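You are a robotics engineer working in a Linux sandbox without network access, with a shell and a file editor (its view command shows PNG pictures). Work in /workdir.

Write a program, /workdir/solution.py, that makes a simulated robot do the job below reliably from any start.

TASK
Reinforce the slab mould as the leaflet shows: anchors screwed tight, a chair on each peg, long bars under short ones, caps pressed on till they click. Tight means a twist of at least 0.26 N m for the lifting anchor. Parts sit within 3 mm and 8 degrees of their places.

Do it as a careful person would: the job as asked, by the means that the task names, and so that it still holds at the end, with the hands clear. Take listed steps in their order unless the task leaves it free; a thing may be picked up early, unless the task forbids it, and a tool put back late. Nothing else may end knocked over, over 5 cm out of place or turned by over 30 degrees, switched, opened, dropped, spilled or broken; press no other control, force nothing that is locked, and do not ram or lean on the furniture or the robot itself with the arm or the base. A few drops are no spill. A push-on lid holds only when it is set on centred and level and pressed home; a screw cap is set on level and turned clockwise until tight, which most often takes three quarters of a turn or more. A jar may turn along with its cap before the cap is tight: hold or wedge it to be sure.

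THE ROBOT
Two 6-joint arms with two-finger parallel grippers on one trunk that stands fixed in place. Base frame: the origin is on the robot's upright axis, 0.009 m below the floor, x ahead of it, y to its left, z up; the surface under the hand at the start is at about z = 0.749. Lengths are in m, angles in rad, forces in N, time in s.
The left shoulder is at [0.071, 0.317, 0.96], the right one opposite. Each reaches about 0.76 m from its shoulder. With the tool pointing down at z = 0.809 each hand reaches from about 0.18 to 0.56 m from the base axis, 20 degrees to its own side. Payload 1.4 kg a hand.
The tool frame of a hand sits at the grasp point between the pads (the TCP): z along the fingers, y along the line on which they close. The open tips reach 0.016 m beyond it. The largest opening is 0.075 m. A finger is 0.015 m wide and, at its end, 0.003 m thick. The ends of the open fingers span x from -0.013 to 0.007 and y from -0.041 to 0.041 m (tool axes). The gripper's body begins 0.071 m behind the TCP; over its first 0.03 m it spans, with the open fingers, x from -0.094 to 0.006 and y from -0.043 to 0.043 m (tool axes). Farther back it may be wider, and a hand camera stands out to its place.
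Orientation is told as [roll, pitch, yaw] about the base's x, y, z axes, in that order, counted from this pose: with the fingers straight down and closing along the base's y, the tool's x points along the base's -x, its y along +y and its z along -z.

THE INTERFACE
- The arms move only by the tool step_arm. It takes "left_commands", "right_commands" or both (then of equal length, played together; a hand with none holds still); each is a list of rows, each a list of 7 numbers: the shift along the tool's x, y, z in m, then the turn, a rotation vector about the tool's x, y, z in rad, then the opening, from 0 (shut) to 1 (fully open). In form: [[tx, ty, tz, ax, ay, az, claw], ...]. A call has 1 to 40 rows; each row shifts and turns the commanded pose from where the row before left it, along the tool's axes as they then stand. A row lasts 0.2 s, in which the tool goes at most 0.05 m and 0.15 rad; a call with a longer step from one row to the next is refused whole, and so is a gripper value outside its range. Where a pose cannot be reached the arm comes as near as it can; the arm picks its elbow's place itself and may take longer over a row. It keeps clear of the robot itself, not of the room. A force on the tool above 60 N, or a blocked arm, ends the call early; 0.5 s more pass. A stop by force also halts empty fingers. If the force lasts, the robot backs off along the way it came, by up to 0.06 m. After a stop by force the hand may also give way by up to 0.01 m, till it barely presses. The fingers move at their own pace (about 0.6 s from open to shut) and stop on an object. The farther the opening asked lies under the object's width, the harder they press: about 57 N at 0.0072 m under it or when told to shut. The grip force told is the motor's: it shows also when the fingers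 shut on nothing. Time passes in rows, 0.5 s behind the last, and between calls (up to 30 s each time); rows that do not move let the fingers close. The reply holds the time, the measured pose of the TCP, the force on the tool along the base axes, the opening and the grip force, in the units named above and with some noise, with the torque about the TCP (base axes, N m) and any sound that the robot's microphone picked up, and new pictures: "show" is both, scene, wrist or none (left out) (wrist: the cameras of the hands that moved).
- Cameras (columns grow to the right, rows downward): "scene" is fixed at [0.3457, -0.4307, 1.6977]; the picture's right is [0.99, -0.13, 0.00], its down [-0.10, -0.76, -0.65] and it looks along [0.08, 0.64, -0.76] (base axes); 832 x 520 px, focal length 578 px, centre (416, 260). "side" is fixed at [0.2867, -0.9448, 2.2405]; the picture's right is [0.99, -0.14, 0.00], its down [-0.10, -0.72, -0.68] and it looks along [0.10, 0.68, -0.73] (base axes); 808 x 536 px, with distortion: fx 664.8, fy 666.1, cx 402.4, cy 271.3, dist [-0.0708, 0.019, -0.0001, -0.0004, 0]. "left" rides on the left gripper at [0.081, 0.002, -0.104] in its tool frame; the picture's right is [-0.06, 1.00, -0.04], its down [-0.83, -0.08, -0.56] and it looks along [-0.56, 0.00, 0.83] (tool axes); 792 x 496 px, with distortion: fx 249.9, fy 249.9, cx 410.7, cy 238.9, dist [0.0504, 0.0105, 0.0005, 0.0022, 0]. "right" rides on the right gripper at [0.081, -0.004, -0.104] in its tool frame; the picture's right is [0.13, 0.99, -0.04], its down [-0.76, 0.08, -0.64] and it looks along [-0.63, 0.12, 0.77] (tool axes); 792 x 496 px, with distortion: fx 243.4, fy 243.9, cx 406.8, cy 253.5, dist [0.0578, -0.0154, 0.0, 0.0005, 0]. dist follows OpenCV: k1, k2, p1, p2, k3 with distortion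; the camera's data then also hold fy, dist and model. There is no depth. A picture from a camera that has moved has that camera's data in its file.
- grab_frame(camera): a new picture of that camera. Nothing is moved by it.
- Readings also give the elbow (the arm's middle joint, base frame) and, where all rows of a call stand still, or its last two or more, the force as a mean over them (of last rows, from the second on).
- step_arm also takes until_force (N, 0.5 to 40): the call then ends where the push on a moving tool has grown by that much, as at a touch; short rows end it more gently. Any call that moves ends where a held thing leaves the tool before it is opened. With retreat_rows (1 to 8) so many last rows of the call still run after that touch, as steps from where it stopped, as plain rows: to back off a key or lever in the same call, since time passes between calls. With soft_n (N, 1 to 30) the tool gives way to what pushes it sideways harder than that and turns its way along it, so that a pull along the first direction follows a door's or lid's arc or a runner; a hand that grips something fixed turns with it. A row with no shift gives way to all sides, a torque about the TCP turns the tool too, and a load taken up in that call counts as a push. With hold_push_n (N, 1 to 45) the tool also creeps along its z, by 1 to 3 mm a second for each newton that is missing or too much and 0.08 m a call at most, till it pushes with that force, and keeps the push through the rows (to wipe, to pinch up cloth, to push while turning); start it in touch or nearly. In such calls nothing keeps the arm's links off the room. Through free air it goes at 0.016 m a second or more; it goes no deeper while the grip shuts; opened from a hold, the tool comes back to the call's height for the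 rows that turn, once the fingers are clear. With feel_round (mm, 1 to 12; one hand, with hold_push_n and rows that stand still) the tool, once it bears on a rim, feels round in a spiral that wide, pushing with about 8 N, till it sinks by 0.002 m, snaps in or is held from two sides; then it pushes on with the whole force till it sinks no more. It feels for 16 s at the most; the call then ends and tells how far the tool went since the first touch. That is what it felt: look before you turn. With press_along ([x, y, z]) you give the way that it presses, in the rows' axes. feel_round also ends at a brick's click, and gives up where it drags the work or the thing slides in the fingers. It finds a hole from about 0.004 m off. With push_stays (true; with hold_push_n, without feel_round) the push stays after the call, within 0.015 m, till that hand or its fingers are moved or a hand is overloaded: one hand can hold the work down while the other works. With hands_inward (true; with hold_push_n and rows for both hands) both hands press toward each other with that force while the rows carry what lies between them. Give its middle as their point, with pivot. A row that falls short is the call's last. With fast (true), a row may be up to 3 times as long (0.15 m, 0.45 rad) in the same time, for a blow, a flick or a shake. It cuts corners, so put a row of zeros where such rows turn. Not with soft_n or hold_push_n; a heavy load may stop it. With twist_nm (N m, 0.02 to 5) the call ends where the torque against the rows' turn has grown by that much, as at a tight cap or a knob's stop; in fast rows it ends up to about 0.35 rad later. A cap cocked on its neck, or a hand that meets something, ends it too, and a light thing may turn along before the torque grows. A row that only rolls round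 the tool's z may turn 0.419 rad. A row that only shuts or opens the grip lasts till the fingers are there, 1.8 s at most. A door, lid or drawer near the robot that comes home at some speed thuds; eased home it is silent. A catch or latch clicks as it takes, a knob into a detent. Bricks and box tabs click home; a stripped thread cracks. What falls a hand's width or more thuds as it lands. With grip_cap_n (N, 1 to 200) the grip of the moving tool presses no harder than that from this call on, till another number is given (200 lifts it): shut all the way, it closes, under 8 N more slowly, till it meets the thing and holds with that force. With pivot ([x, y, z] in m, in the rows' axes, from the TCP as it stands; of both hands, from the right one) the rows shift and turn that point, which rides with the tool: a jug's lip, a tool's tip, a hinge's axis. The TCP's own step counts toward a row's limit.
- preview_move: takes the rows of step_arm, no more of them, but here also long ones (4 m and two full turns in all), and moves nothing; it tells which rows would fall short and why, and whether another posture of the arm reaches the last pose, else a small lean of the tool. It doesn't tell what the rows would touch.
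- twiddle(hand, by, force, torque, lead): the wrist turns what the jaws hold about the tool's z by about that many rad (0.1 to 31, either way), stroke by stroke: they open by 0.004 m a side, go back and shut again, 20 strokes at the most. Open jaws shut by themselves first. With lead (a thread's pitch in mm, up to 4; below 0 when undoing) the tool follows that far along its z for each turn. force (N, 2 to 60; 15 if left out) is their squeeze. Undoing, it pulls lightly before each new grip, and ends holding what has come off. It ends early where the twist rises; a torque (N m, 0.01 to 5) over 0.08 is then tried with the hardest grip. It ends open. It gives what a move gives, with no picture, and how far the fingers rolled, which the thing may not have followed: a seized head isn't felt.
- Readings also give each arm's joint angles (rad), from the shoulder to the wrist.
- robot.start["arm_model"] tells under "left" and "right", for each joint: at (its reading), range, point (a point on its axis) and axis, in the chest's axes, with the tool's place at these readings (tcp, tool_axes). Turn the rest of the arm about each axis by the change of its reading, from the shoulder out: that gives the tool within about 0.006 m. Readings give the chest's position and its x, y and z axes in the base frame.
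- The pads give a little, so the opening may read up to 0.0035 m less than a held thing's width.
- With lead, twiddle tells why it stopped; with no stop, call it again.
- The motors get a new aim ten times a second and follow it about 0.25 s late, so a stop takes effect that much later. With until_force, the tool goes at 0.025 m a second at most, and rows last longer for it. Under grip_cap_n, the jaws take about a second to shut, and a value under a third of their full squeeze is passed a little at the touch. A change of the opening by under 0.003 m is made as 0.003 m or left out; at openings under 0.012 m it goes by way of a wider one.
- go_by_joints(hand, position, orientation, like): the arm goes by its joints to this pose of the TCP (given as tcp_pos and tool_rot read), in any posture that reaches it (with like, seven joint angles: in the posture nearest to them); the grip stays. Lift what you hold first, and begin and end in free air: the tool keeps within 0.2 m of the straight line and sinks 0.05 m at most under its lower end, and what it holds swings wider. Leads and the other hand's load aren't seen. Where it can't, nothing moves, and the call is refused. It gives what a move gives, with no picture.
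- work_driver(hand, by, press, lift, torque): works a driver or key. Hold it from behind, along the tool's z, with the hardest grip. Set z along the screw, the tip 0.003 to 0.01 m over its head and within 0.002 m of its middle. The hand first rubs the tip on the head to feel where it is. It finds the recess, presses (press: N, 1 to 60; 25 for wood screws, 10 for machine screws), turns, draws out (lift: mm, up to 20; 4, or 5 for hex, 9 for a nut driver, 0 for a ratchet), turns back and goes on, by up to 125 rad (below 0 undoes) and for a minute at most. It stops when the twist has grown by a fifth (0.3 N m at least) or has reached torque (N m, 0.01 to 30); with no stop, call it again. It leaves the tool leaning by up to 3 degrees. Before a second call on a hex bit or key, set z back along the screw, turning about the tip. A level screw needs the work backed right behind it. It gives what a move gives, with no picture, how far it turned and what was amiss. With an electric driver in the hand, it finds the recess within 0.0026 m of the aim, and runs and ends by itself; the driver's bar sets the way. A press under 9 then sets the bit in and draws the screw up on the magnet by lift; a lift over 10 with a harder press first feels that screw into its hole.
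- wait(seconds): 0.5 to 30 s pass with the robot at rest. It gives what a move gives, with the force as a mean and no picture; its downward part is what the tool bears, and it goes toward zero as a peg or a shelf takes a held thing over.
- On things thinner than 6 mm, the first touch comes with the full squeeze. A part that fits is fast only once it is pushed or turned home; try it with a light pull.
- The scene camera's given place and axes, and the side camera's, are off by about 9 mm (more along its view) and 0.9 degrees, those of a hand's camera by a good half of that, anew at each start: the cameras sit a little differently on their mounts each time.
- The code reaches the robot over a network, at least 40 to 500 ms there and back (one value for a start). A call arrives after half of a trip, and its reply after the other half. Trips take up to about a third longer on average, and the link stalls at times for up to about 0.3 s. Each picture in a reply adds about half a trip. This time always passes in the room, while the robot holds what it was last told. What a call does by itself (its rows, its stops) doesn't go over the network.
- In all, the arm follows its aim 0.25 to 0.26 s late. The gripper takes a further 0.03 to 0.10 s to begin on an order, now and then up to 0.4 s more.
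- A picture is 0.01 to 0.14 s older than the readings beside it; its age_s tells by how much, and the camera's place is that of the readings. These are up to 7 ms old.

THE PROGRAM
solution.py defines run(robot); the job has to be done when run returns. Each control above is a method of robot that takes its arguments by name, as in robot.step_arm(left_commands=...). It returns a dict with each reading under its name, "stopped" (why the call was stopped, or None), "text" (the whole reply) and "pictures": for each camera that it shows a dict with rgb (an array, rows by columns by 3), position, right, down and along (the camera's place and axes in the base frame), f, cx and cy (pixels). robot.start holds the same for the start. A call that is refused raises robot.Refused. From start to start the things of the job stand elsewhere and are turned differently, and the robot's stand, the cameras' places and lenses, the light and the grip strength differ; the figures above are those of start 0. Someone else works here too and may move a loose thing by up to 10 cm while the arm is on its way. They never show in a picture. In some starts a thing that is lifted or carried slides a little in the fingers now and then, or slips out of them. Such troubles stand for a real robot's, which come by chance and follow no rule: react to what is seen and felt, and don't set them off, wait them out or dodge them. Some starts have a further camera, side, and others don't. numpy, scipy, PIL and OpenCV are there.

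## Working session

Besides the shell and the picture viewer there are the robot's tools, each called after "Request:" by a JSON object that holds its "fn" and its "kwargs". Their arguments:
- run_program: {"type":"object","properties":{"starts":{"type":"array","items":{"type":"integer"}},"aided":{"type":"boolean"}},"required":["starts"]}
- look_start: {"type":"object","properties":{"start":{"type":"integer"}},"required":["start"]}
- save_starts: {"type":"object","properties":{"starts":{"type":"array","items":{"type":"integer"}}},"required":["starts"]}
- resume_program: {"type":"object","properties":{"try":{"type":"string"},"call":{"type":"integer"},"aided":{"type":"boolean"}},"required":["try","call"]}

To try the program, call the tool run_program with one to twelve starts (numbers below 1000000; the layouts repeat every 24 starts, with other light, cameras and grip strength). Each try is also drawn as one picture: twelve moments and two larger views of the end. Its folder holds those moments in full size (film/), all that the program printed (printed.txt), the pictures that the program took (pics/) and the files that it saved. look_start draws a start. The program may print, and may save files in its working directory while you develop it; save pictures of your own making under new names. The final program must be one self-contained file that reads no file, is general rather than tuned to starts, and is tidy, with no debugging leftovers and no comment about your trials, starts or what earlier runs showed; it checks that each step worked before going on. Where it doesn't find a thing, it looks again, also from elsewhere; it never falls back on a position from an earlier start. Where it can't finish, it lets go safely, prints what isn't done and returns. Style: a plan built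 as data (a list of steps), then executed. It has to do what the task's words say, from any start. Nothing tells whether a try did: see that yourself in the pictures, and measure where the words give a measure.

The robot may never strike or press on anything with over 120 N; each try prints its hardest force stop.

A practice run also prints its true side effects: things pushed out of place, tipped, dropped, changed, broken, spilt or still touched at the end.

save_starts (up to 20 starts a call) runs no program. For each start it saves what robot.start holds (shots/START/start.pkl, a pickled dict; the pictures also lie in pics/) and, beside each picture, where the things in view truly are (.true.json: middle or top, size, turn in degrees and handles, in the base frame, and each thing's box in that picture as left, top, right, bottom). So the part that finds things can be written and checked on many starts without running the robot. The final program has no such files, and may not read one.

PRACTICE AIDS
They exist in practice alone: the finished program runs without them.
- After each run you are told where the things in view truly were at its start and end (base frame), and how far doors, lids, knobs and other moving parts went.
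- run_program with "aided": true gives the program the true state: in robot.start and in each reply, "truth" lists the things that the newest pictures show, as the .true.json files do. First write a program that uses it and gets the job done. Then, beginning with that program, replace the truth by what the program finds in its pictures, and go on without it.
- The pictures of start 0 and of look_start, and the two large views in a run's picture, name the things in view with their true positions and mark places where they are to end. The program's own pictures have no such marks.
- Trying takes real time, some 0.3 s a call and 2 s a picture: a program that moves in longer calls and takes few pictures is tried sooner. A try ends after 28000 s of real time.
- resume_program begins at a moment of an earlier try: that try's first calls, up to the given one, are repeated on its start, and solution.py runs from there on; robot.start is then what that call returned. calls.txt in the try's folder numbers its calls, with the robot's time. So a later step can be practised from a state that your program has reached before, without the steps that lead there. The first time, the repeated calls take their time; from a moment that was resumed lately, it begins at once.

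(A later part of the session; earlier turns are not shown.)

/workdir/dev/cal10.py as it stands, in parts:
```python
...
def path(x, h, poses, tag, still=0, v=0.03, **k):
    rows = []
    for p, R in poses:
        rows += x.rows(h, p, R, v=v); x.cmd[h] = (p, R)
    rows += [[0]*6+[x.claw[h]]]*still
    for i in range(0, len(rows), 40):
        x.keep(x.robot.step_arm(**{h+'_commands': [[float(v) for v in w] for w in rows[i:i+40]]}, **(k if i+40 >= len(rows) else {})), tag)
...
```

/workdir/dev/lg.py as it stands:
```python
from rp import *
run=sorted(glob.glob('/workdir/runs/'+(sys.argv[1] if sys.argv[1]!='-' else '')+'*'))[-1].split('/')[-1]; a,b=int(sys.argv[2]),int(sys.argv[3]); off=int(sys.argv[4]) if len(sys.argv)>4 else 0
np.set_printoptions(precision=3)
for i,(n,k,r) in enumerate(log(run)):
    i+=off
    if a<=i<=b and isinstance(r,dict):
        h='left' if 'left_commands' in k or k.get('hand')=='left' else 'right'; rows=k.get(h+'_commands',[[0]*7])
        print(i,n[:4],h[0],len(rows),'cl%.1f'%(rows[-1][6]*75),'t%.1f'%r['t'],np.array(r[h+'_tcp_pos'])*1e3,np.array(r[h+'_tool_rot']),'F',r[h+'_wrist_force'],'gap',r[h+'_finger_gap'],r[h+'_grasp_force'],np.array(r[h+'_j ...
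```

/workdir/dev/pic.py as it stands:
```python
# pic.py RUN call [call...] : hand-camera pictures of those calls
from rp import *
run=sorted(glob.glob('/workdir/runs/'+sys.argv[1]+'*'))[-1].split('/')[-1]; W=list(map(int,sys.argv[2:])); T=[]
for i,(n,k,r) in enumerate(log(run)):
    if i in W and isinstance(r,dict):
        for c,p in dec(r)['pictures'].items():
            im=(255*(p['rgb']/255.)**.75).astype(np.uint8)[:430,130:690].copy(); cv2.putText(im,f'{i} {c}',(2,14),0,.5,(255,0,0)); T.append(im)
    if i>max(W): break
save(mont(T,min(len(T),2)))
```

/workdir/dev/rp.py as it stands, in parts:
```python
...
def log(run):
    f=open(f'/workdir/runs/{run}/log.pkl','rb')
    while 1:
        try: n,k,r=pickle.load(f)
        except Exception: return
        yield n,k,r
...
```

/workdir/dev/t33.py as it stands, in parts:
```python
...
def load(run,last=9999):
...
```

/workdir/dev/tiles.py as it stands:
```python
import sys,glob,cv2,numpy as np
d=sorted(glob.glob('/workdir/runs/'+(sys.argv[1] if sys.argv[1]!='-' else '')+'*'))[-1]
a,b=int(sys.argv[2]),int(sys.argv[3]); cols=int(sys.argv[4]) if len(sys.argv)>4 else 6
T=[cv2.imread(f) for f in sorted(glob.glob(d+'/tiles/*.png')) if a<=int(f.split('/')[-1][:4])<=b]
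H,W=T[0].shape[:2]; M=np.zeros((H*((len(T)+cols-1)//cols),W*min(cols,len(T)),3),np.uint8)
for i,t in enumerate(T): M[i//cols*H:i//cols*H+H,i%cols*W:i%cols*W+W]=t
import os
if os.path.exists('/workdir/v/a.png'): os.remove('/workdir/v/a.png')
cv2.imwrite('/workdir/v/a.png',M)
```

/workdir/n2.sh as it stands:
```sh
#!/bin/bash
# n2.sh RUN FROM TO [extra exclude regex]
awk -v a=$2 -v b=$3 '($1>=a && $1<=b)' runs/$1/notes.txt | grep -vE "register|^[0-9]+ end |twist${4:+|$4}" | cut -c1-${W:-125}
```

Request:
{"fn": "run_program", "kwargs": {"starts": [360,361,364,365,368,371,378]}}

```text
start 360: the program ran to its end; ended at 1857 s after 868 calls; force stops 0; side effects: none; picture: runs/040_start360/film.png
truly, at the start (base frame, m): bar chair middle [0.649, 0.188, 0.774], turned -175.0 degrees; bar chair middle [0.657, 0.005, 0.774], turned -113.0 degrees; bar chair middle [0.48, -0.017, 0.774], turned 43.0 degrees; bar chair middle [0.766, 0.164, 0.774], turned -152.0 degrees; bar chair middle [0.386, 0.129, 0.774], turned 141.0 degrees; bar chair middle [0.361, 0.053, 0.774], turned -99.0 degrees; short ribbed bar middle [0.307, 0.817, 0.771], turned -76.0 degrees; short ribbed bar middle [0.319, 0.773, 0.771], turned -76.0 degrees; short ribbed bar middle [0.33, 0.716, 0.771], turned -76.0 degrees; long ribbed bar middle [0.339, 0.692, 0.771], turned -76.0 degrees; long ribbed bar middle [0.35, 0.648, 0.771], turned -76.0 degrees; chair cap middle [0.382, -0.013, 0.757], turned 131.0 degrees; chair cap middle [0.583, -0.024, 0.757], turned 158.0 degrees; chair cap middle [0.627, 0.293, 0.757], turned 77.0 degrees; chair cap middle [0.532, 0.212, 0.757], turned -65.0 degrees; chair cap middle [0.278, 0.187, 0.757], turned -119.0 degrees
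truly, at the end (base frame, m): bar chair middle [0.348, 0.396, 0.796], turned -166.0 degrees; bar chair middle [0.377, 0.282, 0.796], turned -76.0 degrees; bar chair middle [0.443, 0.543, 0.796], turned 105.0 degrees; bar chair middle [0.318, 0.511, 0.796], turned -166.0 degrees; bar chair middle [0.503, 0.314, 0.796], turned 105.0 degrees; bar chair middle [0.474, 0.428, 0.796], turned 14.0 degrees; short ribbed bar middle [0.382, 0.528, 0.808], turned -76.0 degrees; short ribbed bar middle [0.411, 0.411, 0.808], turned -76.0 degrees; short ribbed bar middle [0.441, 0.298, 0.808], turned -76.0 degrees; long ribbed bar middle [0.347, 0.396, 0.798], turned -166.0 degrees; long ribbed bar middle [0.473, 0.43, 0.798], turned 14.0 degrees; chair cap middle [0.503, 0.314, 0.823], turned 130.0 degrees; chair cap middle [0.377, 0.282, 0.823], turned -91.0 degrees; chair cap middle [0.318, 0.511, 0.823], turned 92.0 degrees; chair cap middle [0.348, 0.396, 0.823], turned -22.0 degrees; chair cap middle [0.443, 0.543, 0.823], turned 159.0 degrees

start 361: the program ran to its end; ended at 2023 s after 937 calls; force stops 0; side effects: none; picture: runs/040_start361/film.png
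truly, at the start (base frame, m): bar chair middle [0.542, 0.02, 0.768], turned -26.0 degrees; bar chair middle [0.469, -0.066, 0.768], turned 179.0 degrees; bar chair middle [0.359, -0.091, 0.768], turned 178.0 degrees; bar chair middle [0.298, -0.002, 0.768], turned -59.0 degrees; bar chair middle [0.311, -0.154, 0.768], turned -140.0 degrees; bar chair middle [0.405, -0.136, 0.768], turned 137.0 degrees; short ribbed bar middle [0.438, 0.663, 0.765], turned -96.0 degrees; short ribbed bar middle [0.433, 0.622, 0.765], turned -96.0 degrees; short ribbed bar middle [0.428, 0.579, 0.765], turned -96.0 degrees; long ribbed bar middle [0.424, 0.54, 0.765], turned -96.0 degrees; long ribbed bar middle [0.419, 0.498, 0.765], turned -96.0 degrees; chair cap middle [0.424, 0.031, 0.752], turned -174.0 degrees; chair cap middle [0.64, -0.018, 0.752], turned 58.0 degrees; chair cap middle [0.409, -0.249, 0.752], turned 166.0 degrees; chair cap middle [0.185, 0.175, 0.752], turned 12.0 degrees; chair cap middle [0.206, -0.081, 0.752], turned 152.0 degrees
truly, at the end (base frame, m): bar chair middle [0.343, 0.373, 0.789], turned 84.0 degrees; bar chair middle [0.33, 0.259, 0.789], turned 84.0 degrees; bar chair middle [0.466, 0.358, 0.789], turned 84.0 degrees; bar chair middle [0.441, 0.131, 0.789], turned -8.0 degrees; bar chair middle [0.454, 0.244, 0.789], turned -7.0 degrees; bar chair middle [0.317, 0.145, 0.789], turned 174.0 degrees; short ribbed bar middle [0.393, 0.251, 0.801], turned -97.0 degrees; short ribbed bar middle [0.38, 0.137, 0.801], turned -96.0 degrees; short ribbed bar middle [0.403, 0.365, 0.801], turned -96.0 degrees; long ribbed bar middle [0.329, 0.26, 0.791], turned 174.0 degrees; long ribbed bar middle [0.453, 0.243, 0.791], turned -6.0 degrees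; chair cap middle [0.454, 0.244, 0.815], turned -58.0 degrees; chair cap middle [0.317, 0.145, 0.815], turned 146.0 degrees; chair cap middle [0.441, 0.131, 0.815], turned -92.0 degrees; chair cap middle [0.343, 0.373, 0.815], turned -47.0 degrees; chair cap middle [0.466, 0.358, 0.815], turned 16.0 degrees

start 364: the program ran to its end; ended at 2245 s after 1047 calls; force stops 0; side effects: none; picture: runs/040_start364/film.png
truly, at the start (base frame, m): bar chair middle [0.492, -0.497, 0.774], turned 143.0 degrees; bar chair middle [0.272, -0.548, 0.774], turned 67.0 degrees; bar chair middle [0.594, -0.643, 0.774], turned -136.0 degrees; bar chair middle [0.256, -0.297, 0.774], turned -152.0 degrees; bar chair middle [0.317, -0.36, 0.774], turned 107.0 degrees; bar chair middle [0.3, -0.422, 0.774], turned 55.0 degrees; short ribbed bar middle [0.756, 0.191, 0.771], turned -123.0 degrees; short ribbed bar middle [0.733, 0.155, 0.771], turned -123.0 degrees; short ribbed bar middle [0.71, 0.119, 0.771], turned -123.0 degrees; long ribbed bar middle [0.687, 0.083, 0.771], turned -123.0 degrees; long ribbed bar middle [0.664, 0.047, 0.771], turned -123.0 degrees; chair cap middle [0.426, -0.391, 0.757], turned 3.0 degrees; chair cap middle [0.451, -0.576, 0.757], turned -74.0 degrees; chair cap middle [0.609, -0.504, 0.757], turned -14.0 degrees; chair cap middle [0.352, -0.532, 0.757], turned 108.0 degrees; chair cap middle [0.525, -0.443, 0.757], turned 148.0 degrees
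truly, at the end (base frame, m): bar chair middle [0.523, -0.293, 0.796], turned -32.0 degrees; bar chair middle [0.585, -0.195, 0.796], turned 147.0 degrees; bar chair middle [0.541, -0.028, 0.796], turned -32.0 degrees; bar chair middle [0.416, -0.225, 0.796], turned -34.0 degrees; bar chair middle [0.649, -0.095, 0.796], turned 57.0 degrees; bar chair middle [0.478, -0.126, 0.796], turned -34.0 degrees; short ribbed bar middle [0.531, -0.16, 0.808], turned 57.0 degrees; short ribbed bar middle [0.47, -0.259, 0.808], turned -123.0 degrees; short ribbed bar middle [0.594, -0.061, 0.808], turned 57.0 degrees; long ribbed bar middle [0.586, -0.194, 0.797], turned -32.0 degrees; long ribbed bar middle [0.479, -0.124, 0.797], turned -33.0 degrees; chair cap middle [0.585, -0.195, 0.823], turned -155.0 degrees; chair cap middle [0.649, -0.095, 0.823], turned -132.0 degrees; chair cap middle [0.541, -0.028, 0.823], turned 31.0 degrees; chair cap middle [0.478, -0.126, 0.823], turned -149.0 degrees; chair cap middle [0.523, -0.293, 0.823], turned 172.0 degrees

start 365: the program ran to its end; ended at 2225 s after 850 calls; force stops 0; side effects: none; picture: runs/040_start365/film.png
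truly, at the start (base frame, m): bar chair middle [0.581, 0.042, 0.762], turned 20.0 degrees; bar chair middle [0.628, -0.013, 0.762], turned 41.0 degrees; bar chair middle [0.45, -0.507, 0.762], turned 90.0 degrees; bar chair middle [0.249, -0.306, 0.762], turned 108.0 degrees; bar chair middle [0.606, -0.281, 0.762], turned 0.0 degrees; bar chair middle [0.274, -0.382, 0.762], turned 56.0 degrees; short ribbed bar middle [0.368, 0.406, 0.759], turned -85.0 degrees; short ribbed bar middle [0.371, 0.364, 0.759], turned -85.0 degrees; short ribbed bar middle [0.375, 0.323, 0.759], turned -85.0 degrees; long ribbed bar middle [0.378, 0.282, 0.759], turned -85.0 degrees; long ribbed bar middle [0.381, 0.24, 0.759], turned -85.0 degrees; chair cap middle [0.662, -0.41, 0.746], turned -95.0 degrees; chair cap middle [0.414, -0.231, 0.746], turned 122.0 degrees; chair cap middle [0.394, -0.37, 0.746], turned -102.0 degrees; chair cap middle [0.619, -0.161, 0.746], turned 163.0 degrees; chair cap middle [0.438, -0.333, 0.746], turned 77.0 degrees
truly, at the end (base frame, m): bar chair middle [0.348, -0.125, 0.784], turned -85.0 degrees; bar chair middle [0.33, 0.101, 0.784], turned 6.0 degrees; bar chair middle [0.472, -0.115, 0.784], turned -86.0 degrees; bar chair middle [0.339, -0.012, 0.784], turned 95.0 degrees; bar chair middle [0.454, 0.112, 0.784], turned 5.0 degrees; bar chair middle [0.463, -0.002, 0.784], turned -85.0 degrees; short ribbed bar middle [0.412, -0.12, 0.795], turned -85.0 degrees; short ribbed bar middle [0.402, -0.006, 0.795], turned -85.0 degrees; short ribbed bar middle [0.393, 0.107, 0.795], turned -84.0 degrees; long ribbed bar middle [0.463, -0.002, 0.785], turned -175.0 degrees; long ribbed bar middle [0.339, -0.012, 0.785], turned -175.0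 degrees; chair cap middle [0.339, -0.012, 0.81], turned -14.0 degrees; chair cap middle [0.33, 0.101, 0.81], turned 118.0 degrees; chair cap middle [0.454, 0.112, 0.81], turned -133.0 degrees; chair cap middle [0.348, -0.125, 0.81], turned -172.0 degrees; chair cap middle [0.472, -0.115, 0.81], turned 154.0 degrees

start 368: the program ran to its end; ended at 1864 s after 881 calls; force stops 0; side effects: none; picture: runs/040_start368/film.png
truly, at the start (base frame, m): bar chair middle [0.292, -0.242, 0.765], turned 39.0 degrees; bar chair middle [0.734, -0.204, 0.765], turned 112.0 degrees; bar chair middle [0.615, -0.355, 0.765], turned 47.0 degrees; bar chair middle [0.473, -0.284, 0.765], turned 167.0 degrees; bar chair middle [0.392, -0.407, 0.765], turned 61.0 degrees; bar chair middle [0.369, -0.324, 0.765], turned -167.0 degrees; short ribbed bar middle [0.457, 0.409, 0.762], turned -92.0 degrees; short ribbed bar middle [0.456, 0.37, 0.762], turned -92.0 degrees; short ribbed bar middle [0.455, 0.33, 0.762], turned -92.0 degrees; long ribbed bar middle [0.454, 0.288, 0.762], turned -92.0 degrees; long ribbed bar middle [0.452, 0.248, 0.762], turned -92.0 degrees; chair cap middle [0.49, -0.415, 0.749], turned 79.0 degrees; chair cap middle [0.641, -0.193, 0.749], turned -136.0 degrees; chair cap middle [0.709, -0.442, 0.749], turned 80.0 degrees; chair cap middle [0.391, -0.232, 0.749], turned 148.0 degrees; chair cap middle [0.478, -0.476, 0.749], turned 98.0 degrees
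truly, at the end (base frame, m): bar chair middle [0.385, 0.001, 0.786], turned 88.0 degrees; bar chair middle [0.387, 0.112, 0.786], turned 89.0 degrees; bar chair middle [0.381, -0.11, 0.786], turned -2.0 degrees; bar chair middle [0.508, 0.108, 0.786], turned 179.0 degrees; bar chair middle [0.505, -0.002, 0.786], turned 178.0 degrees; bar chair middle [0.501, -0.113, 0.786], turned -1.0 degrees; short ribbed bar middle [0.443, -0.112, 0.797], turned -92.0 degrees; short ribbed bar middle [0.445, 0.0, 0.797], turned -92.0 degrees; short ribbed bar middle [0.45, 0.11, 0.797], turned -92.0 degrees; long ribbed bar middle [0.505, -0.002, 0.787], turned 178.0 degrees; long ribbed bar middle [0.384, 0.001, 0.787], turned 178.0 degrees; chair cap middle [0.505, -0.002, 0.811], turned -122.0 degrees; chair cap middle [0.381, -0.11, 0.811], turned -38.0 degrees; chair cap middle [0.387, 0.112, 0.811], turned -166.0 degrees; chair cap middle [0.501, -0.113, 0.811], turned 1.0 degrees; chair cap middle [0.385, 0.001, 0.811], turned 153.0 degrees

start 371: the program ran to its end; ended at 5497 s after 2069 calls; force stops 0; side effects: none; picture: runs/040_start371/film.png
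truly, at the start (base frame, m): bar chair middle [0.549, -0.068, 0.769], turned -14.0 degrees; bar chair middle [0.406, -0.127, 0.769], turned -136.0 degrees; bar chair middle [0.416, -0.214, 0.769], turned 180.0 degrees; bar chair middle [0.255, -0.025, 0.769], turned 110.0 degrees; bar chair middle [0.613, 0.138, 0.769], turned -142.0 degrees; bar chair middle [0.313, -0.199, 0.769], turned -160.0 degrees; short ribbed bar middle [0.524, 0.587, 0.752], turned 94.0 degrees; short ribbed bar middle [0.459, 0.522, 0.767], turned -93.0 degrees; short ribbed bar middle [0.457, 0.482, 0.767], turned -93.0 degrees; long ribbed bar middle [0.459, 0.429, 0.767], turned -92.0 degrees; long ribbed bar middle [0.391, 0.352, 0.752], turned -92.0 degrees; chair cap middle [0.276, -0.11, 0.755], turned -163.0 degrees; chair cap middle [0.536, -0.29, 0.755], turned 1.0 degrees; chair cap middle [0.353, -0.078, 0.755], turned 15.0 degrees; chair cap middle [0.33, -0.342, 0.755], turned 167.0 degrees; chair cap middle [0.253, 0.054, 0.755], turned -92.0 degrees
truly, at the end (base frame, m): bar chair middle [0.388, 0.261, 0.789], turned -94.0 degrees; bar chair middle [0.496, 0.151, 0.789], turned 175.0 degrees; bar chair middle [0.489, 0.047, 0.789], turned 176.0 degrees; bar chair middle [0.382, 0.156, 0.789], turned 87.0 degrees; bar chair middle [0.377, 0.053, 0.789], turned -3.0 degrees; bar chair middle [0.502, 0.254, 0.789], turned -4.0 degrees; short ribbed bar middle [0.445, 0.257, 0.8], turned 87.0 degrees; short ribbed bar middle [0.435, 0.05, 0.8], turned -93.0 degrees; short ribbed bar middle [0.439, 0.154, 0.8], turned -93.0 degrees; long ribbed bar middle [0.495, 0.137, 0.791], turned 176.0 degrees; long ribbed bar middle [0.382, 0.156, 0.791], turned 177.0 degrees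; chair cap middle [0.496, 0.151, 0.813], turned -17.0 degrees; chair cap middle [0.377, 0.053, 0.813], turned 21.0 degrees; chair cap middle [0.489, 0.047, 0.813], turned -7.0 degrees; chair cap middle [0.382, 0.156, 0.813], turned -57.0 degrees; chair cap middle [0.502, 0.254, 0.813], turned 41.0 degrees

start 378: the program ran to its end; ended at 6153 s after 2043 calls; force stops 0; side effects: none; picture: runs/040_start378/film.png
truly, at the start (base frame, m): bar chair middle [0.526, -0.127, 0.762], turned 60.0 degrees; bar chair middle [0.4, -0.109, 0.762], turned -178.0 degrees; bar chair middle [0.675, -0.013, 0.762], turned -165.0 degrees; bar chair middle [0.438, -0.333, 0.762], turned -75.0 degrees; bar chair middle [0.334, -0.201, 0.762], turned -75.0 degrees; bar chair middle [0.798, -0.244, 0.762], turned 112.0 degrees; short ribbed bar middle [0.612, 0.563, 0.745], turned -98.0 degrees; short ribbed bar middle [0.524, 0.495, 0.76], turned -99.0 degrees; short ribbed bar middle [0.512, 0.453, 0.76], turned -92.0 degrees; long ribbed bar middle [0.51, 0.413, 0.76], turned -92.0 degrees; long ribbed bar middle [0.548, 0.333, 0.745], turned -87.0 degrees; chair cap middle [0.422, -0.213, 0.748], turned 23.0 degrees; chair cap middle [0.31, -0.322, 0.748], turned 168.0 degrees; chair cap middle [0.7, -0.172, 0.748], turned 35.0 degrees; chair cap middle [0.576, -0.341, 0.748], turned 156.0 degrees; chair cap middle [0.323, 0.073, 0.748], turned 104.0 degrees
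truly, at the end (base frame, m): bar chair middle [0.56, 0.224, 0.782], turned 178.0 degrees; bar chair middle [0.552, 0.016, 0.782], turned 178.0 degrees; bar chair middle [0.447, 0.227, 0.782], turned 178.0 degrees; bar chair middle [0.443, 0.124, 0.782], turned -93.0 degrees; bar chair middle [0.556, 0.12, 0.782], turned -4.0 degrees; bar chair middle [0.439, 0.02, 0.782], turned -3.0 degrees; short ribbed bar middle [0.505, 0.226, 0.793], turned -92.0 degrees; short ribbed bar middle [0.494, 0.018, 0.793], turned -92.0 degrees; short ribbed bar middle [0.5, 0.122, 0.793], turned -92.0 degrees; long ribbed bar middle [0.557, 0.121, 0.784], turned -2.0 degrees; long ribbed bar middle [0.443, 0.124, 0.784], turned -2.0 degrees; chair cap middle [0.56, 0.224, 0.806], turned 147.0 degrees; chair cap middle [0.439, 0.02, 0.806], turned 129.0 degrees; chair cap middle [0.552, 0.016, 0.806], turned 46.0 degrees; chair cap middle [0.443, 0.124, 0.806], turned 134.0 degrees; chair cap middle [0.556, 0.12, 0.806], turned -9.0 degrees
```

```bash
cd /workdir; for r in runs/040_*; do echo "== $r: $(cat $r/printed.txt | head -3 | cut -c1-300)"; grep -cE "TROUBLE" $r/notes.txt; done; grep -E "TROUBLE|drag|ODD|PUSH|ASIDE|leant|CRASH|SHOVE|AWAY|STEP|SITS (long|short)" runs/040_start371/notes.txt | cut -c1-170
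```

```text
== runs/040_start360: 
2
== runs/040_start361: 
2
== runs/040_start364: 
9
== runs/040_start365: 
1
== runs/040_start368: 
1
== runs/040_start371: 
15
== runs/040_start378: 
25
53 STEP 0 anchor at 0, -55 mm cpu 87.91
168 STEP 1 anchor at 0, 55 mm cpu 100.55
188 TROUBLE the anchor has moved 
302 STEP 2 chair at 60, 0 mm cpu 120.27
323 STEP 3 chair at 60, -110 mm cpu 121.43
333 TROUBLE the chair is not where it was 
361 STEP 4 chair at 60, 110 mm cpu 128.80
384 STEP 5 chair at -60, 0 mm cpu 129.88
404 STEP 6 chair at -60, -110 mm cpu 130.87
425 STEP 7 chair at -60, 110 mm cpu 132.13
457 STEP 8 long bar at 60, 0 mm cpu 134.00
487 SITS long bar [0.1 -0.9 -1.3 0.8 -0.0 -3.4]
487 STEP 9 long bar at -60, 0 mm cpu 135.70
487 PUSH 1.20 left [0.391 0.353 0.751] [0.272 0.968 1.4 1.1 -0.126 -0.37] [0.013 0.027 0]
500 drag [13.0 27.1 0.0] [12.2 30.7 -9.8]
516 PUSH 1.00 left [0.393 0.355 0.751] [0.2 0.7 1.8 0.7 -0.1 0.3] [0.022 0.02 0]
528 drag [22.3 20.0 0.0] [22.5 22.2 -8.9]
542 ODD 2.18 left [0.411 0.361 0.751] [0.184 0.871 1.5 0.814 -0.123 0.231] [0 0 0]
573 TROUBLE the long bar is not where it was 
821 TROUBLE the long bar is not where it was 
905 TROUBLE the long bar has moved 
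916 TROUBLE the chair is not where it was 
952 STEP 8 chair at -60, -110 mm cpu 746.18
958 TROUBLE the chair is not where it was 
998 STEP 6 chair at -60, 0 mm cpu 834.78
998 ODD 0.66 left [0.394 0.183 0.781] [-0.2 0.4 2.3 0.2 0.0 -1.4] [0 0 0]
1016 ODD 0.69 left [0.394 0.182 0.781] [-0.3 0.3 2.3 0.2 0.2 -1.5] [0 0 0]
1035 ODD 0.68 left [0.394 0.182 0.781] [-0.2 0.3 2.3 0.1 0.0 -1.4] [0 0 0]
1053 ODD 0.68 left [0.394 0.182 0.781] [-0.3 0.3 2.3 0.2 0.1 -1.5] [0 0 0]
1071 ODD 0.70 left [0.394 0.182 0.781] [-0.1 0.4 2.3 0.1 -0.0 -1.4] [0 0 0]
1082 TROUBLE the fingers don't get round the long bar 
1083 ODD 0.77 left [0.395 0.182 0.781] [-0.3 0.3 2.4 0.1 -0.1 1.7] [0 0 0]
1101 ODD 0.74 left [0.394 0.182 0.781] [-0.3 0.3 2.3 0.1 -0.1 1.6] [0 0 0]
1119 ODD 0.71 left [0.394 0.182 0.781] [-0.3 0.3 2.3 0.1 -0.1 1.6] [0 0 0]
1127 TROUBLE the long bar is not where it was 
1236 TROUBLE the chair does not go into its seat 
1298 TROUBLE the chair does not go into its seat 
1360 TROUBLE the chair does not go into its seat 
1422 TROUBLE the chair does not go into its seat 
1484 TROUBLE the chair does not go into its seat 
1545 TROUBLE the chair does not go into its seat 
1607 STEP 7 chair at -60, -110 mm cpu 950.39
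1635 STEP 8 chair at -60, 110 mm cpu 956.40
1680 STEP 9 long bar at -60, 0 mm cpu 965.47
1740 SITS long bar [0.2 0.2 -0.4 0.1 -0.0 -4.5]
1740 STEP 10 short bar at 0, -110 mm cpu 976.64
1771 SITS short bar [1.9 0.4 -0.7 0.0 3.8 0.2]
1771 STEP 11 short bar at 0, 0 mm cpu 978.35
1798 SITS short bar [-0.6 0.619 -0.661 -0 -1.2 0.756]
1798 STEP 12 short bar at 0, 110 mm cpu 979.74
1798 ODD 1.92 left [0.523 0.587 0.751] [0.591 1.1 1.1 0.775 -0.099 0.546] [0 0 0]
1847 SITS short bar [-0.4 -0.5 -0.5 0.0 5.5 -9.0]
1847 STEP 13 cap at 60, 0 mm cpu 984.33
1882 STEP 14 cap at 60, -110 mm cpu 986.63
1916 STEP 15 cap at 60, 110 mm cpu 988.80
1948 STEP 16 cap at -60, 0 mm cpu 990.73
1986 STEP 17 cap at -60, -110 mm cpu 993.25
2019 STEP 18 cap at -60, 110 mm cpu 995.14
```

```bash
cd /workdir && ./n2.sh 040_start371 542 600 'servo' | cut -c1-200 | head -40; cd dev; python3 tiles.py 040_start371 543 580
```

```text
542 sight chair 0.86 196 [0.3 -0.2 -0.0 0.0 -0.0 5.4]
542 SITS chair [-0.4 -0.6 -0.0 0.0 0.0 -5.3]
542 LEG left inf True [0.411 0.361 0.751] [0.382 0.157 0.79]
542 ODD 2.18 left [0.411 0.361 0.751] [0.184 0.871 1.5 0.814 -0.123 0.231] [0 0 0]
544 sight long bar 0.72 255 [-0.4 1.0 0.0 0.0 0.0 -2.3]
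554 take 9.00
555 hold 8.50 0.77 173 [-3.1 -0.6 13.1 -0.9 -147.9 -6.8]
555 LEG left 1.44 True None [0.382 0.157 0.79]
557 hold 8.40 0.76 172 [0.0 -0.3 -0.1 0.5 7.6 -3.3]
560 hold 8.40 0.73 173 [0.0 0.0 -0.0 0.1 7.6 -0.3]
566 seat [0.7 -0.3 -2.4]
573 inspect long bar 0.06 427 [-0.2 0.0 1.1 -11.7 0.6 12.9]
573 TROUBLE the long bar is not where it was 
579 search ['long bar'] [('long bar', 0.34), ('long bar', 0.26), ('long bar', 0.06)]
582 search ['long bar'] [('long bar', 0.26), ('long bar', 0.25), ('long bar', 0.06)]
585 search ['long bar'] [('long bar', 0.52), ('long bar', 0.46), ('long bar', 0.25)]
587 search ['long bar'] [('long bar', 0.36), ('long bar', 0.26), ('long bar', 0.24)]
589 search ['long bar'] [('long bar', 0.56), ('long bar', 0.27), ('long bar', 0.27)]
592 search ['long bar'] [('long bar', 0.56), ('long bar', 0.27), ('long bar', 0.04)]
595 search ['long bar'] [('long bar', 0.18), ('long bar', 0.15), ('long bar', 0.0)]
597 search ['long bar'] [('long bar', 0.19), ('long bar', 0.18), ('long bar', 0.15)]
600 search ['long bar'] [('long bar', 0.19), ('long bar', 0.18), ('long bar', 0.15)]
```

View /workdir/v/a.png

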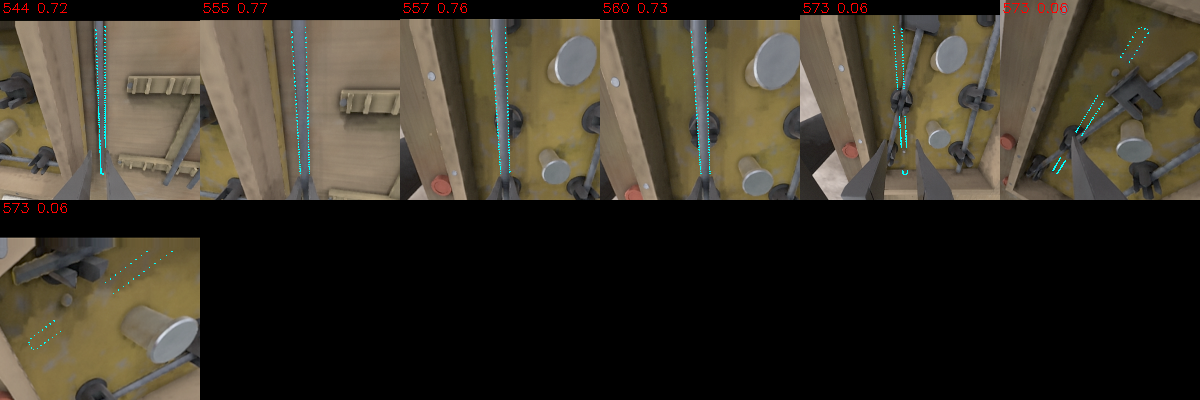

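```bash
cd /workdir && ./n2.sh 040_start371 553 569 'xxx' | cut -c1-200 | head -40; cd dev; python3 pic.py 040_start371 555 557 560 568
```

```text
553 servo 0.00 [0.4 -0.8 0.6 -1.7 1.0 2.1] [-4.1 1.1 1.0]
554 take 9.00
555 hold 8.50 0.77 173 [-3.1 -0.6 13.1 -0.9 -147.9 -6.8]
555 LEG left 1.44 True None [0.382 0.157 0.79]
557 hold 8.40 0.76 172 [0.0 -0.3 -0.1 0.5 7.6 -3.3]
558 servo 0.00 [-0.7 -2.1 0.3 -10.7 2.1 4.4] [-1.3 -0.5 -0.5]
559 servo 0.00 [-0.4 -2.3 -0.0 -10.8 2.1 3.3] [0 -0.6 -0.2]
560 servo 0.00 [-0.2 -0.8 0.0 -3.5 2.2 -1.9] [0.5 -0.2 -0.7]
560 hold 8.40 0.73 173 [0.0 0.0 -0.0 0.1 7.6 -0.3]
561 servo 0.00 [1.1 -1.5 2.1 -1.4 -4.9 -3.4] [-0.5 -0.7 -1.0]
562 servo 0.00 [-0.3 -0.1 -0.8 0.3 -2.9 -3.2] [0.4 -1.1 -0.9]
563 servo 0.50 [-0.1 0.1 -1.2 -0.3 -3.8 -0.9] [-0.3 -1.4 -0.5]
564 servo 0.00 [-1.4 1.4 -1.6 3.6 1.0 -0.8] [-3.6 3.1 -0.7]
565 servo 0.00 [0.9 -0.4 2.2 -2.1 -5.9 -0.9] [-1.8 1.8 -0.6]
566 servo 0.00 [0.6 -0.3 1.6 -1.3 -4.0 -0.9] [-2.4 2.5 -0.1]
566 seat [0.7 -0.3 -2.4]
```

View /workdir/v/a.png

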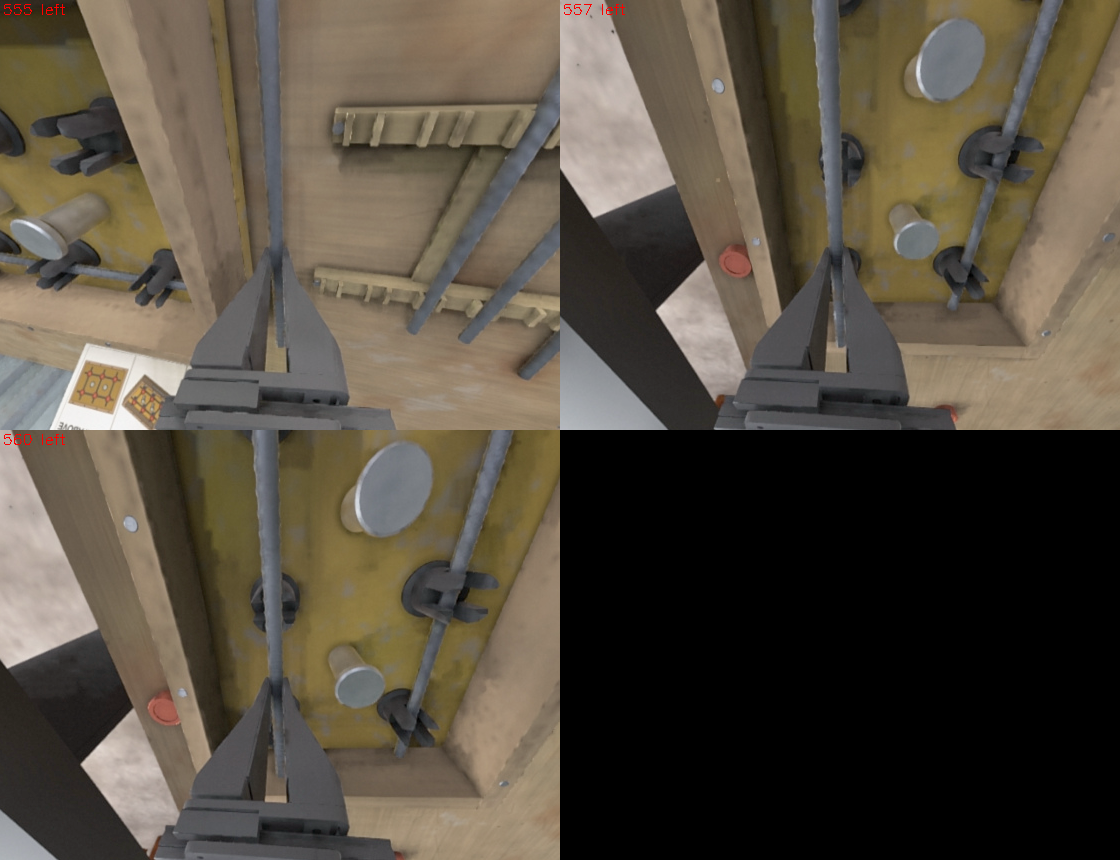

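```bash
cd /workdir/dev; python3 lg.py 040_start371 556 574 | cut -c1-200; python3 pic.py 040_start371 569 570 571 572 573
```

```text
556 go_b l 1 cl0.0 t1406.2 [454.6 371.2 811.8] [-0.124 -0.028 -0.042] F [-0.5, 0.7, -4.0] gap 0.0085 49.8 [-0.2   0.8   1.38  0.96  1.44 -0.25]
557 step l 25 cl0.0 t1412.0 [376.4 105.  866.6] [ 0.054  0.11  -1.634] F [1.0, -0.3, -1.3] gap 0.0084 50.4 [ 0.7   0.56  1.58  1.02  1.69 -0.94]
558 step l 1 cl0.0 t1413.1 [379.7 107.2 860.1] [ 0.066  0.119 -1.643] F [-1.3, -0.5, -0.5] gap 0.0084 49.6 [ 0.7   0.57  1.6   0.99  1.7  -0.95]
559 step l 1 cl0.0 t1414.0 [380. 107. 853.] [ 0.066  0.119 -1.644] F [0.0, -0.6, -0.2] gap 0.0084 49.7 [ 0.7   0.58  1.61  0.96  1.7  -0.95]
560 step l 3 cl0.0 t1415.3 [380.1 108.4 845. ] [ 0.067  0.126 -1.648] F [0.5, -0.2, -0.7] gap 0.0084 49.9 [ 0.7   0.59  1.63  0.94  1.71 -0.95]
561 step l 1 cl0.0 t1416.4 [382.  108.2 844.6] [ 0.073  0.12  -1.648] F [-0.5, -0.7, -1.0] gap 0.0084 50.1 [ 0.7   0.59  1.63  0.93  1.71 -0.96]
562 step l 1 cl0.0 t1417.3 [380.4 109.6 841.3] [ 0.07   0.122 -1.648] F [0.4, -1.1, -0.9] gap 0.0084 50.0 [ 0.7   0.59  1.65  0.92  1.71 -0.96]
563 step l 1 cl0.0 t1418.2 [380.5 109.9 834.8] [ 0.071  0.122 -1.644] F [-0.3, -1.4, -0.5] gap 0.0084 50.1 [ 0.69  0.6   1.66  0.89  1.71 -0.96]
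564 step l 1 cl0.0 t1419.2 [378.7 110.4 818.8] [ 0.066  0.126 -1.647] F [-3.6, 3.1, -0.7] gap 0.0084 50.0 [ 0.7   0.63  1.69  0.85  1.71 -0.96]
565 step l 1 cl0.0 t1420.0 [381.  108.2 817.6] [ 0.073  0.119 -1.646] F [-1.8, 1.8, -0.6] gap 0.0084 49.9 [ 0.7   0.63  1.68  0.83  1.71 -0.95]
566 step l 1 cl0.0 t1420.9 [380.7 108.8 817. ] [ 0.07   0.12  -1.646] F [-2.4, 2.5, -0.1] gap 0.0084 50.2 [ 0.7   0.64  1.68  0.84  1.71 -0.96]
567 go_b l 1 cl0.0 t1421.8 [380.5 108.7 817.2] [ 0.07   0.122 -1.646] F [-3.0, 3.4, -0.5] gap 0.0084 49.5 [ 0.7   0.64  1.68  0.84  1.71 -0.96]
568 step l 3 cl37.4 t1423.1 [380.3 109.2 817.2] [ 0.068  0.122 -1.646] F [-0.7, 0.7, 0.8] gap 0.0374 0.0 [ 0.7   0.64  1.68  0.84  1.71 -0.96]
569 step l 7 cl37.4 t1425.2 [378.1 110.  864.9] [ 0.063  0.126 -1.651] F [0.3, -0.2, -1.6] gap 0.0374 0.1 [ 0.7   0.56  1.6   1.    1.71 -0.96]
570 go_b l 1 cl0.0 t1426.4 [378.1 110.  864.9] [ 0.063  0.126 -1.651] F [0.4, 1.0, -1.7] gap 0.0374 0.1 [ 0.7   0.56  1.6   1.    1.71 -0.96]
571 step l 10 cl75.0 t1429.2 [347.1 201.4 883.4] [-0.353  0.    -1.321] F [0.3, -0.2, -1.5] gap 0.075 0.2 [ 0.34  0.55  1.57  1.32  1.38 -1.01]
572 go_b l 1 cl0.0 t1430.3 [347.1 201.2 883.5] [-0.353  0.    -1.321] F [1.9, -1.0, -0.5] gap 0.075 0.0 [ 0.35  0.55  1.57  1.32  1.38 -1.  ]
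573 step l 16 cl75.0 t1434.2 [385.  -57.3 885.9] [ 0.225 -0.255 -0.627] F [-0.4, 0.3, 0.8] gap 0.075 0.0 [0.91 0.91 0.89 1.16 1.86 0.28]
574 go_b l 1 cl0.0 t1437.0 [384.1 -56.3 883.8] [ 0.227 -0.25  -0.626] F [1.7, -1.2, 0.8] gap 0.075 0.1 [0.91 0.91 0.9  1.16 1.86 0.28]
```

View /workdir/v/a.png

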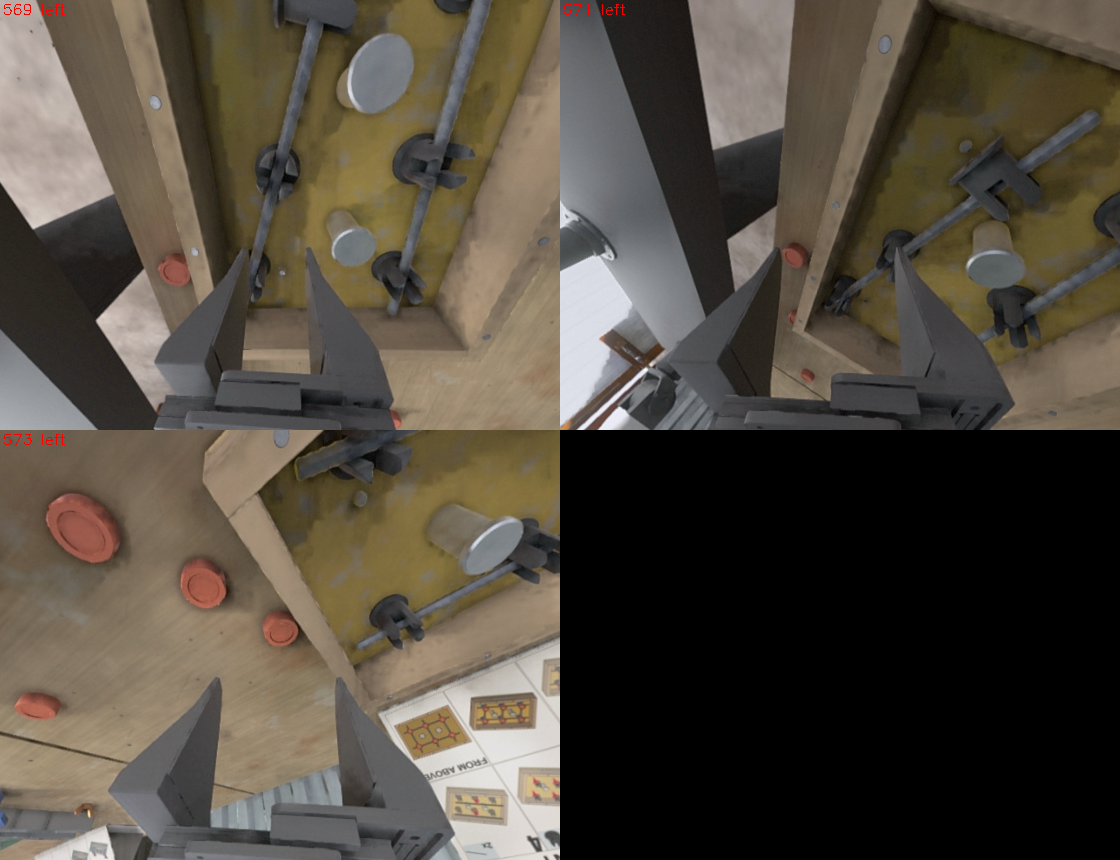

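```bash
cd /workdir; f=$(ls shots/11/pics/*scene*.true.json | head -1); python3 -c "
import json,sys
d=json.load(open('$f'))
print([x for x in (d if isinstance(d,list) else d.get('things',d)) if 'long' in str(x)])"; cat dev/rp.py | head -40; cat src/z_debug.py; cat build.sh
```

```text
[{'name': 'long ribbed bar', 'centre': [0.459, 0.429, 0.767], 'size': [0.009, 0.009, 0.293], 'yaw': -92.0, 'tilt': 90, 'foot_top_z': [0.761, 0.773], 'box': [439, 154, 556, 190]}, {'name': 'long ribbed bar', 'centre': [0.391, 0.352, 0.752], 'size': [0.009, 0.009, 0.293], 'yaw': -92.0, 'tilt': 90, 'foot_top_z': [0.745, 0.759], 'box': [401, 170, 416, 178]}]
import sys,pickle,time,os,glob
import sol
from sol import *
np.set_printoptions(precision=4,suppress=True,linewidth=170)
def log(run):
    f=open(f'/workdir/runs/{run}/log.pkl','rb')
    while 1:
        try: n,k,r=pickle.load(f)
        except Exception: return
        yield n,k,r
def dec(r): return dict(r,pictures={c:dict(v,rgb=cv2.imdecode(v['rgb'],1)) for c,v in r['pictures'].items()})
class End(BaseException): pass
class Replay:
    class Refused(Exception): pass
    def __init__(s,run): s.it=log(run); s.start=dec(next(s.it)[2]); s.n=0
    def __getattr__(s,name):
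        def call(**k):
            try: n,k0,r=next(s.it)
            except StopIteration: raise End()
            s.n+=1; assert n==name,(s.n,n,name)
            if isinstance(r,str): raise s.Refused(r)
            return dec(r)
        return call
def save(im,name='a'): cv2.imwrite(f'/workdir/v/{name}.png',np.clip(im,0,255).astype(np.uint8)[...,::-1] if im.ndim==3 else np.clip(im,0,255).astype(np.uint8))
def mont(T,cols):
    T=[np.dstack([t]*3) if t.ndim==2 else t for t in T]; H=max(t.shape[0] for t in T);W=max(t.shape[1] for t in T); M=np.zeros((H*((len(T)+cols-1)//cols),W*cols,3),np.float32)
    for i,t in enumerate(T): M[i//cols*H:i//cols*H+t.shape[0],i%cols*W:i%cols*W+t.shape[1]]=t
    return M
def tile(view,things,S=300,mask=None,gamma=.7,pad=1.25):
    pts=np.vstack([view.outline(t.pieces,view.clear if mask is None else mask)[0] for t in things]); 
    uv=view.project(np.vstack(things[0].pieces)); uv=np.clip(uv,0,[792,496]); c=(uv.max(0)+uv.min(0))/2; k=S/((uv.max(0)-uv.min(0)).max()*pad+6)
    im=cv2.warpAffine(view.rgb,np.array([[k,0,S/2-k*c[0]],[0,k,S/2-k*c[1]]]),(S,S),flags=cv2.INTER_CUBIC); im=(255*(im/255.)**gamma).astype(np.uint8)
    for u in view.project(pts): cv2.circle(im,tuple(np.round(((u-c)*k+S/2)*16).astype(int).tolist()),8 if k>2 else 1,(0,255,255),-1,8,4)
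    return im
def photo(sights,cells,normal=UP,power=2):
    tot=0;w=1e-9
    for v,m in sights:
        px=v.project(cells); t=v.eye-cells; s=sample(m,px,False)*(0.3*np.maximum(t@normal,0)/(t**2).sum(-1))**power; tot=tot+v.colour(px)*s[...,None]; w=w+s
    return tot/w[...,None]
def ruled(im,n):


import pickle as _pk, time as _time, sys as _sys, types as _types, traceback as _tb, io as _io
_G = {'n': 0, 'notes': open('notes.txt', 'w'), 'tiles': 0}
def note(*a):
    f = lambda x: '[' + ' '.join('%.3g' % v if abs(v) < 1 and np.abs(x).max() < 1.5 else '%.1f' % v for v in np.round(np.ravel(x), 3)) + ']' if isinstance(x, np.ndarray) else '%.2f' % x if isinstance(x, float) else str(x)
    print(_G['n'], *map(f, a), file=_G['notes'], flush=True)
def show(view, thing, mask, S=200):
    import os; os.makedirs('tiles', exist_ok=True)
    pts = view.outline(thing.pieces, mask)[0]; uv = np.clip(view.project(np.vstack(thing.pieces) if thing.kind not in BARS or not len(pts) else pts), 0, [792, 496]); c = (uv.max(0) + uv.min(0)) / 2; k = S / ((uv.max(0) - uv.min(0)).max() * 1.3 + 16)
    im = cv2.warpAffine(view.rgb, np.array([[k, 0, S / 2 - k * c[0]], [0, k, S / 2 - k * c[1]]]), (S, S), flags=cv2.INTER_CUBIC); im = (255 * (im / 255.) ** .7).astype(np.uint8)
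    for u in view.project(pts)[::2]: cv2.circle(im, tuple(np.round(((u - c) * k + S / 2) * 16).astype(int).tolist()), 4, (0, 255, 255), -1, 8, 4)
    cv2.putText(im, '%d %.2f' % (_G['n'], thing.match), (2, 12), 0, .45, (255, 0, 0)); _G['tiles'] += 1
    cv2.imwrite('tiles/%04d_%03d.png' % (_G['n'], _G['tiles']), im[..., ::-1])
class _P(_pk.Pickler):
    def persistent_id(s, o):
        if isinstance(o, _Spy): return '_spy'
        if isinstance(o, Kind): return o.name.upper().replace(' ', '_')
        if isinstance(o, type) and globals().get(o.__name__) is o and o.__module__ == Rig.__module__: return o.__name__
class _U(_pk.Unpickler):
    def persistent_load(s, i): return _G.get('spy') if i == '_spy' else globals()[i]
class _Spy:
    def __init__(s, robot):
        s._r = robot; s.start = robot.start; s.Refused = robot.Refused; s.f = open('log.pkl', 'wb'); s.keep('start', {}, robot.start); _G['spy'] = s
    def keep(s, name, k, r):
        if isinstance(r, dict):
            for l in r['text'].splitlines():
                if not l.startswith(('t:', 'left_', 'right_', 'chest', 'left joints', 'right joints')) and l.strip(): note('TEXT', name, l[:230])
            r = dict(r, pictures={c: dict(v, rgb=cv2.imencode('.jpg', v['rgb'], [cv2.IMWRITE_JPEG_QUALITY, 96, cv2.IMWRITE_JPEG_SAMPLING_FACTOR, cv2.IMWRITE_JPEG_SAMPLING_FACTOR_444])[1]) for c, v in (r.get('pictures') or {}).items()})
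        else: note('REFUSED', name, r[:200])
        _pk.dump((name, k, r), s.f); s.f.flush()
    def __getattr__(s, name):
        def call(**k):
            _G['n'] += 1
            try: r = getattr(s._r, name)(**k)
            except s.Refused as e: s.keep(name, k, str(e)); raise
            s.keep(name, k, r); return r
        return call
_do, _prepare, _run = Worker.do, prepare, run
def _do2(self, step):
    note('STEP', len(self.bench.fixed), step, 'cpu', _time.process_time())
    for a in self.rig.arms: a.lens.__dict__.pop('features', None); a.lens.hand; a.lens.rgb = np.broadcast_to(np.uint8(0), (1, 1, 3))
    with open('state_%04d.pkl' % _G['n'], 'wb') as f: _P(f).dump(self)
    if len(self.bench.fixed) >= _G.get('until', 99): raise Trouble('debug end')
    return _do(self, step)
Worker.do = _do2
def prepare(rig, *a):
    if 'resume' not in _G: return _prepare(rig, *a)
    w = _U(open(_G['resume'], 'rb')).load(); _G['n'] = int(_G['resume'][-8:-4]); rig.__dict__.update(w.rig.__dict__); w.rig = rig; rig.clicked = False; w.done = dict(zip(PLAN, w.bench.fixed)); w.jostled = False
    return w
def run(robot):
    spy = _Spy(robot)
    if 'resume' in _G: Rig.__init__ = lambda s, r: None
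    try: _run(spy)
    except Exception: note('CRASH', [(f.name, f.lineno) for f in _tb.extract_tb(_sys.exc_info()[2])][2:], repr(_sys.exc_info()[1])); print('CRASH', repr(_sys.exc_info()[1])[:80])
#!/bin/bash
# build.sh [final] | [resume RUN CALL [UNTIL]] | [until N] | [extra files]
cd /workdir; cat src/s[0-9]*.py > dev/sol.py
if [ "$1" = final ]; then grep -v "# DEBUG" dev/sol.py > solution.py
else cat dev/sol.py src/z_debug.py > solution.py
  if [ "$1" = resume ]; then printf "_G.update(resume='/workdir/runs/%s/state_%04d.pkl', until=%s)\n" $2 $3 ${4:-99} >> solution.py
  elif [ "$1" = until ]; then echo "_G['until']=$2" >> solution.py
  elif [ -n "$1" ]; then cat $@ >> solution.py; fi
fi
printf "\ndef note(*a): pass\ndef show(*a): pass\n" >> dev/sol.py; python3 -m py_compile solution.py
```

```bash
cd /workdir; cat > dev/mk_replay.py <<'E'
# mk_replay.py RUN FROM TO : solution.py that repeats logged calls and prints the truth
import sys; sys.path.insert(0,'/workdir/dev')
from rp import *
run,a,z=sys.argv[1],int(sys.argv[2]),int(sys.argv[3]); C=[]
for i,(n,k,r) in enumerate(log(run)):
    if i>z: break
    if i>a: C.append((i,n,k))
pickle.dump(C,open('/workdir/dev/replay.pkl','wb'))
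open('/workdir/solution.py','w').write('''import pickle
def run(robot):
    f=open('notes.txt','w')
    for i,n,k in pickle.load(open('/workdir/dev/replay.pkl','rb')):
        if n=='step_arm': k['show']='both'
        r=getattr(robot,n)(**k)
        if n=='step_arm': print(i,r['left_tcp_pos'],r['right_tcp_pos'],[(t['name'],t['centre'],t['yaw'],t.get('tilt'),t.get('foot_top_z')) for t in r.get('truth',[]) if 'centre' in t],file=f,flush=True)
''')
E
python3 dev/mk_replay.py 040_start371 553 569
```

```text
(no output)
```

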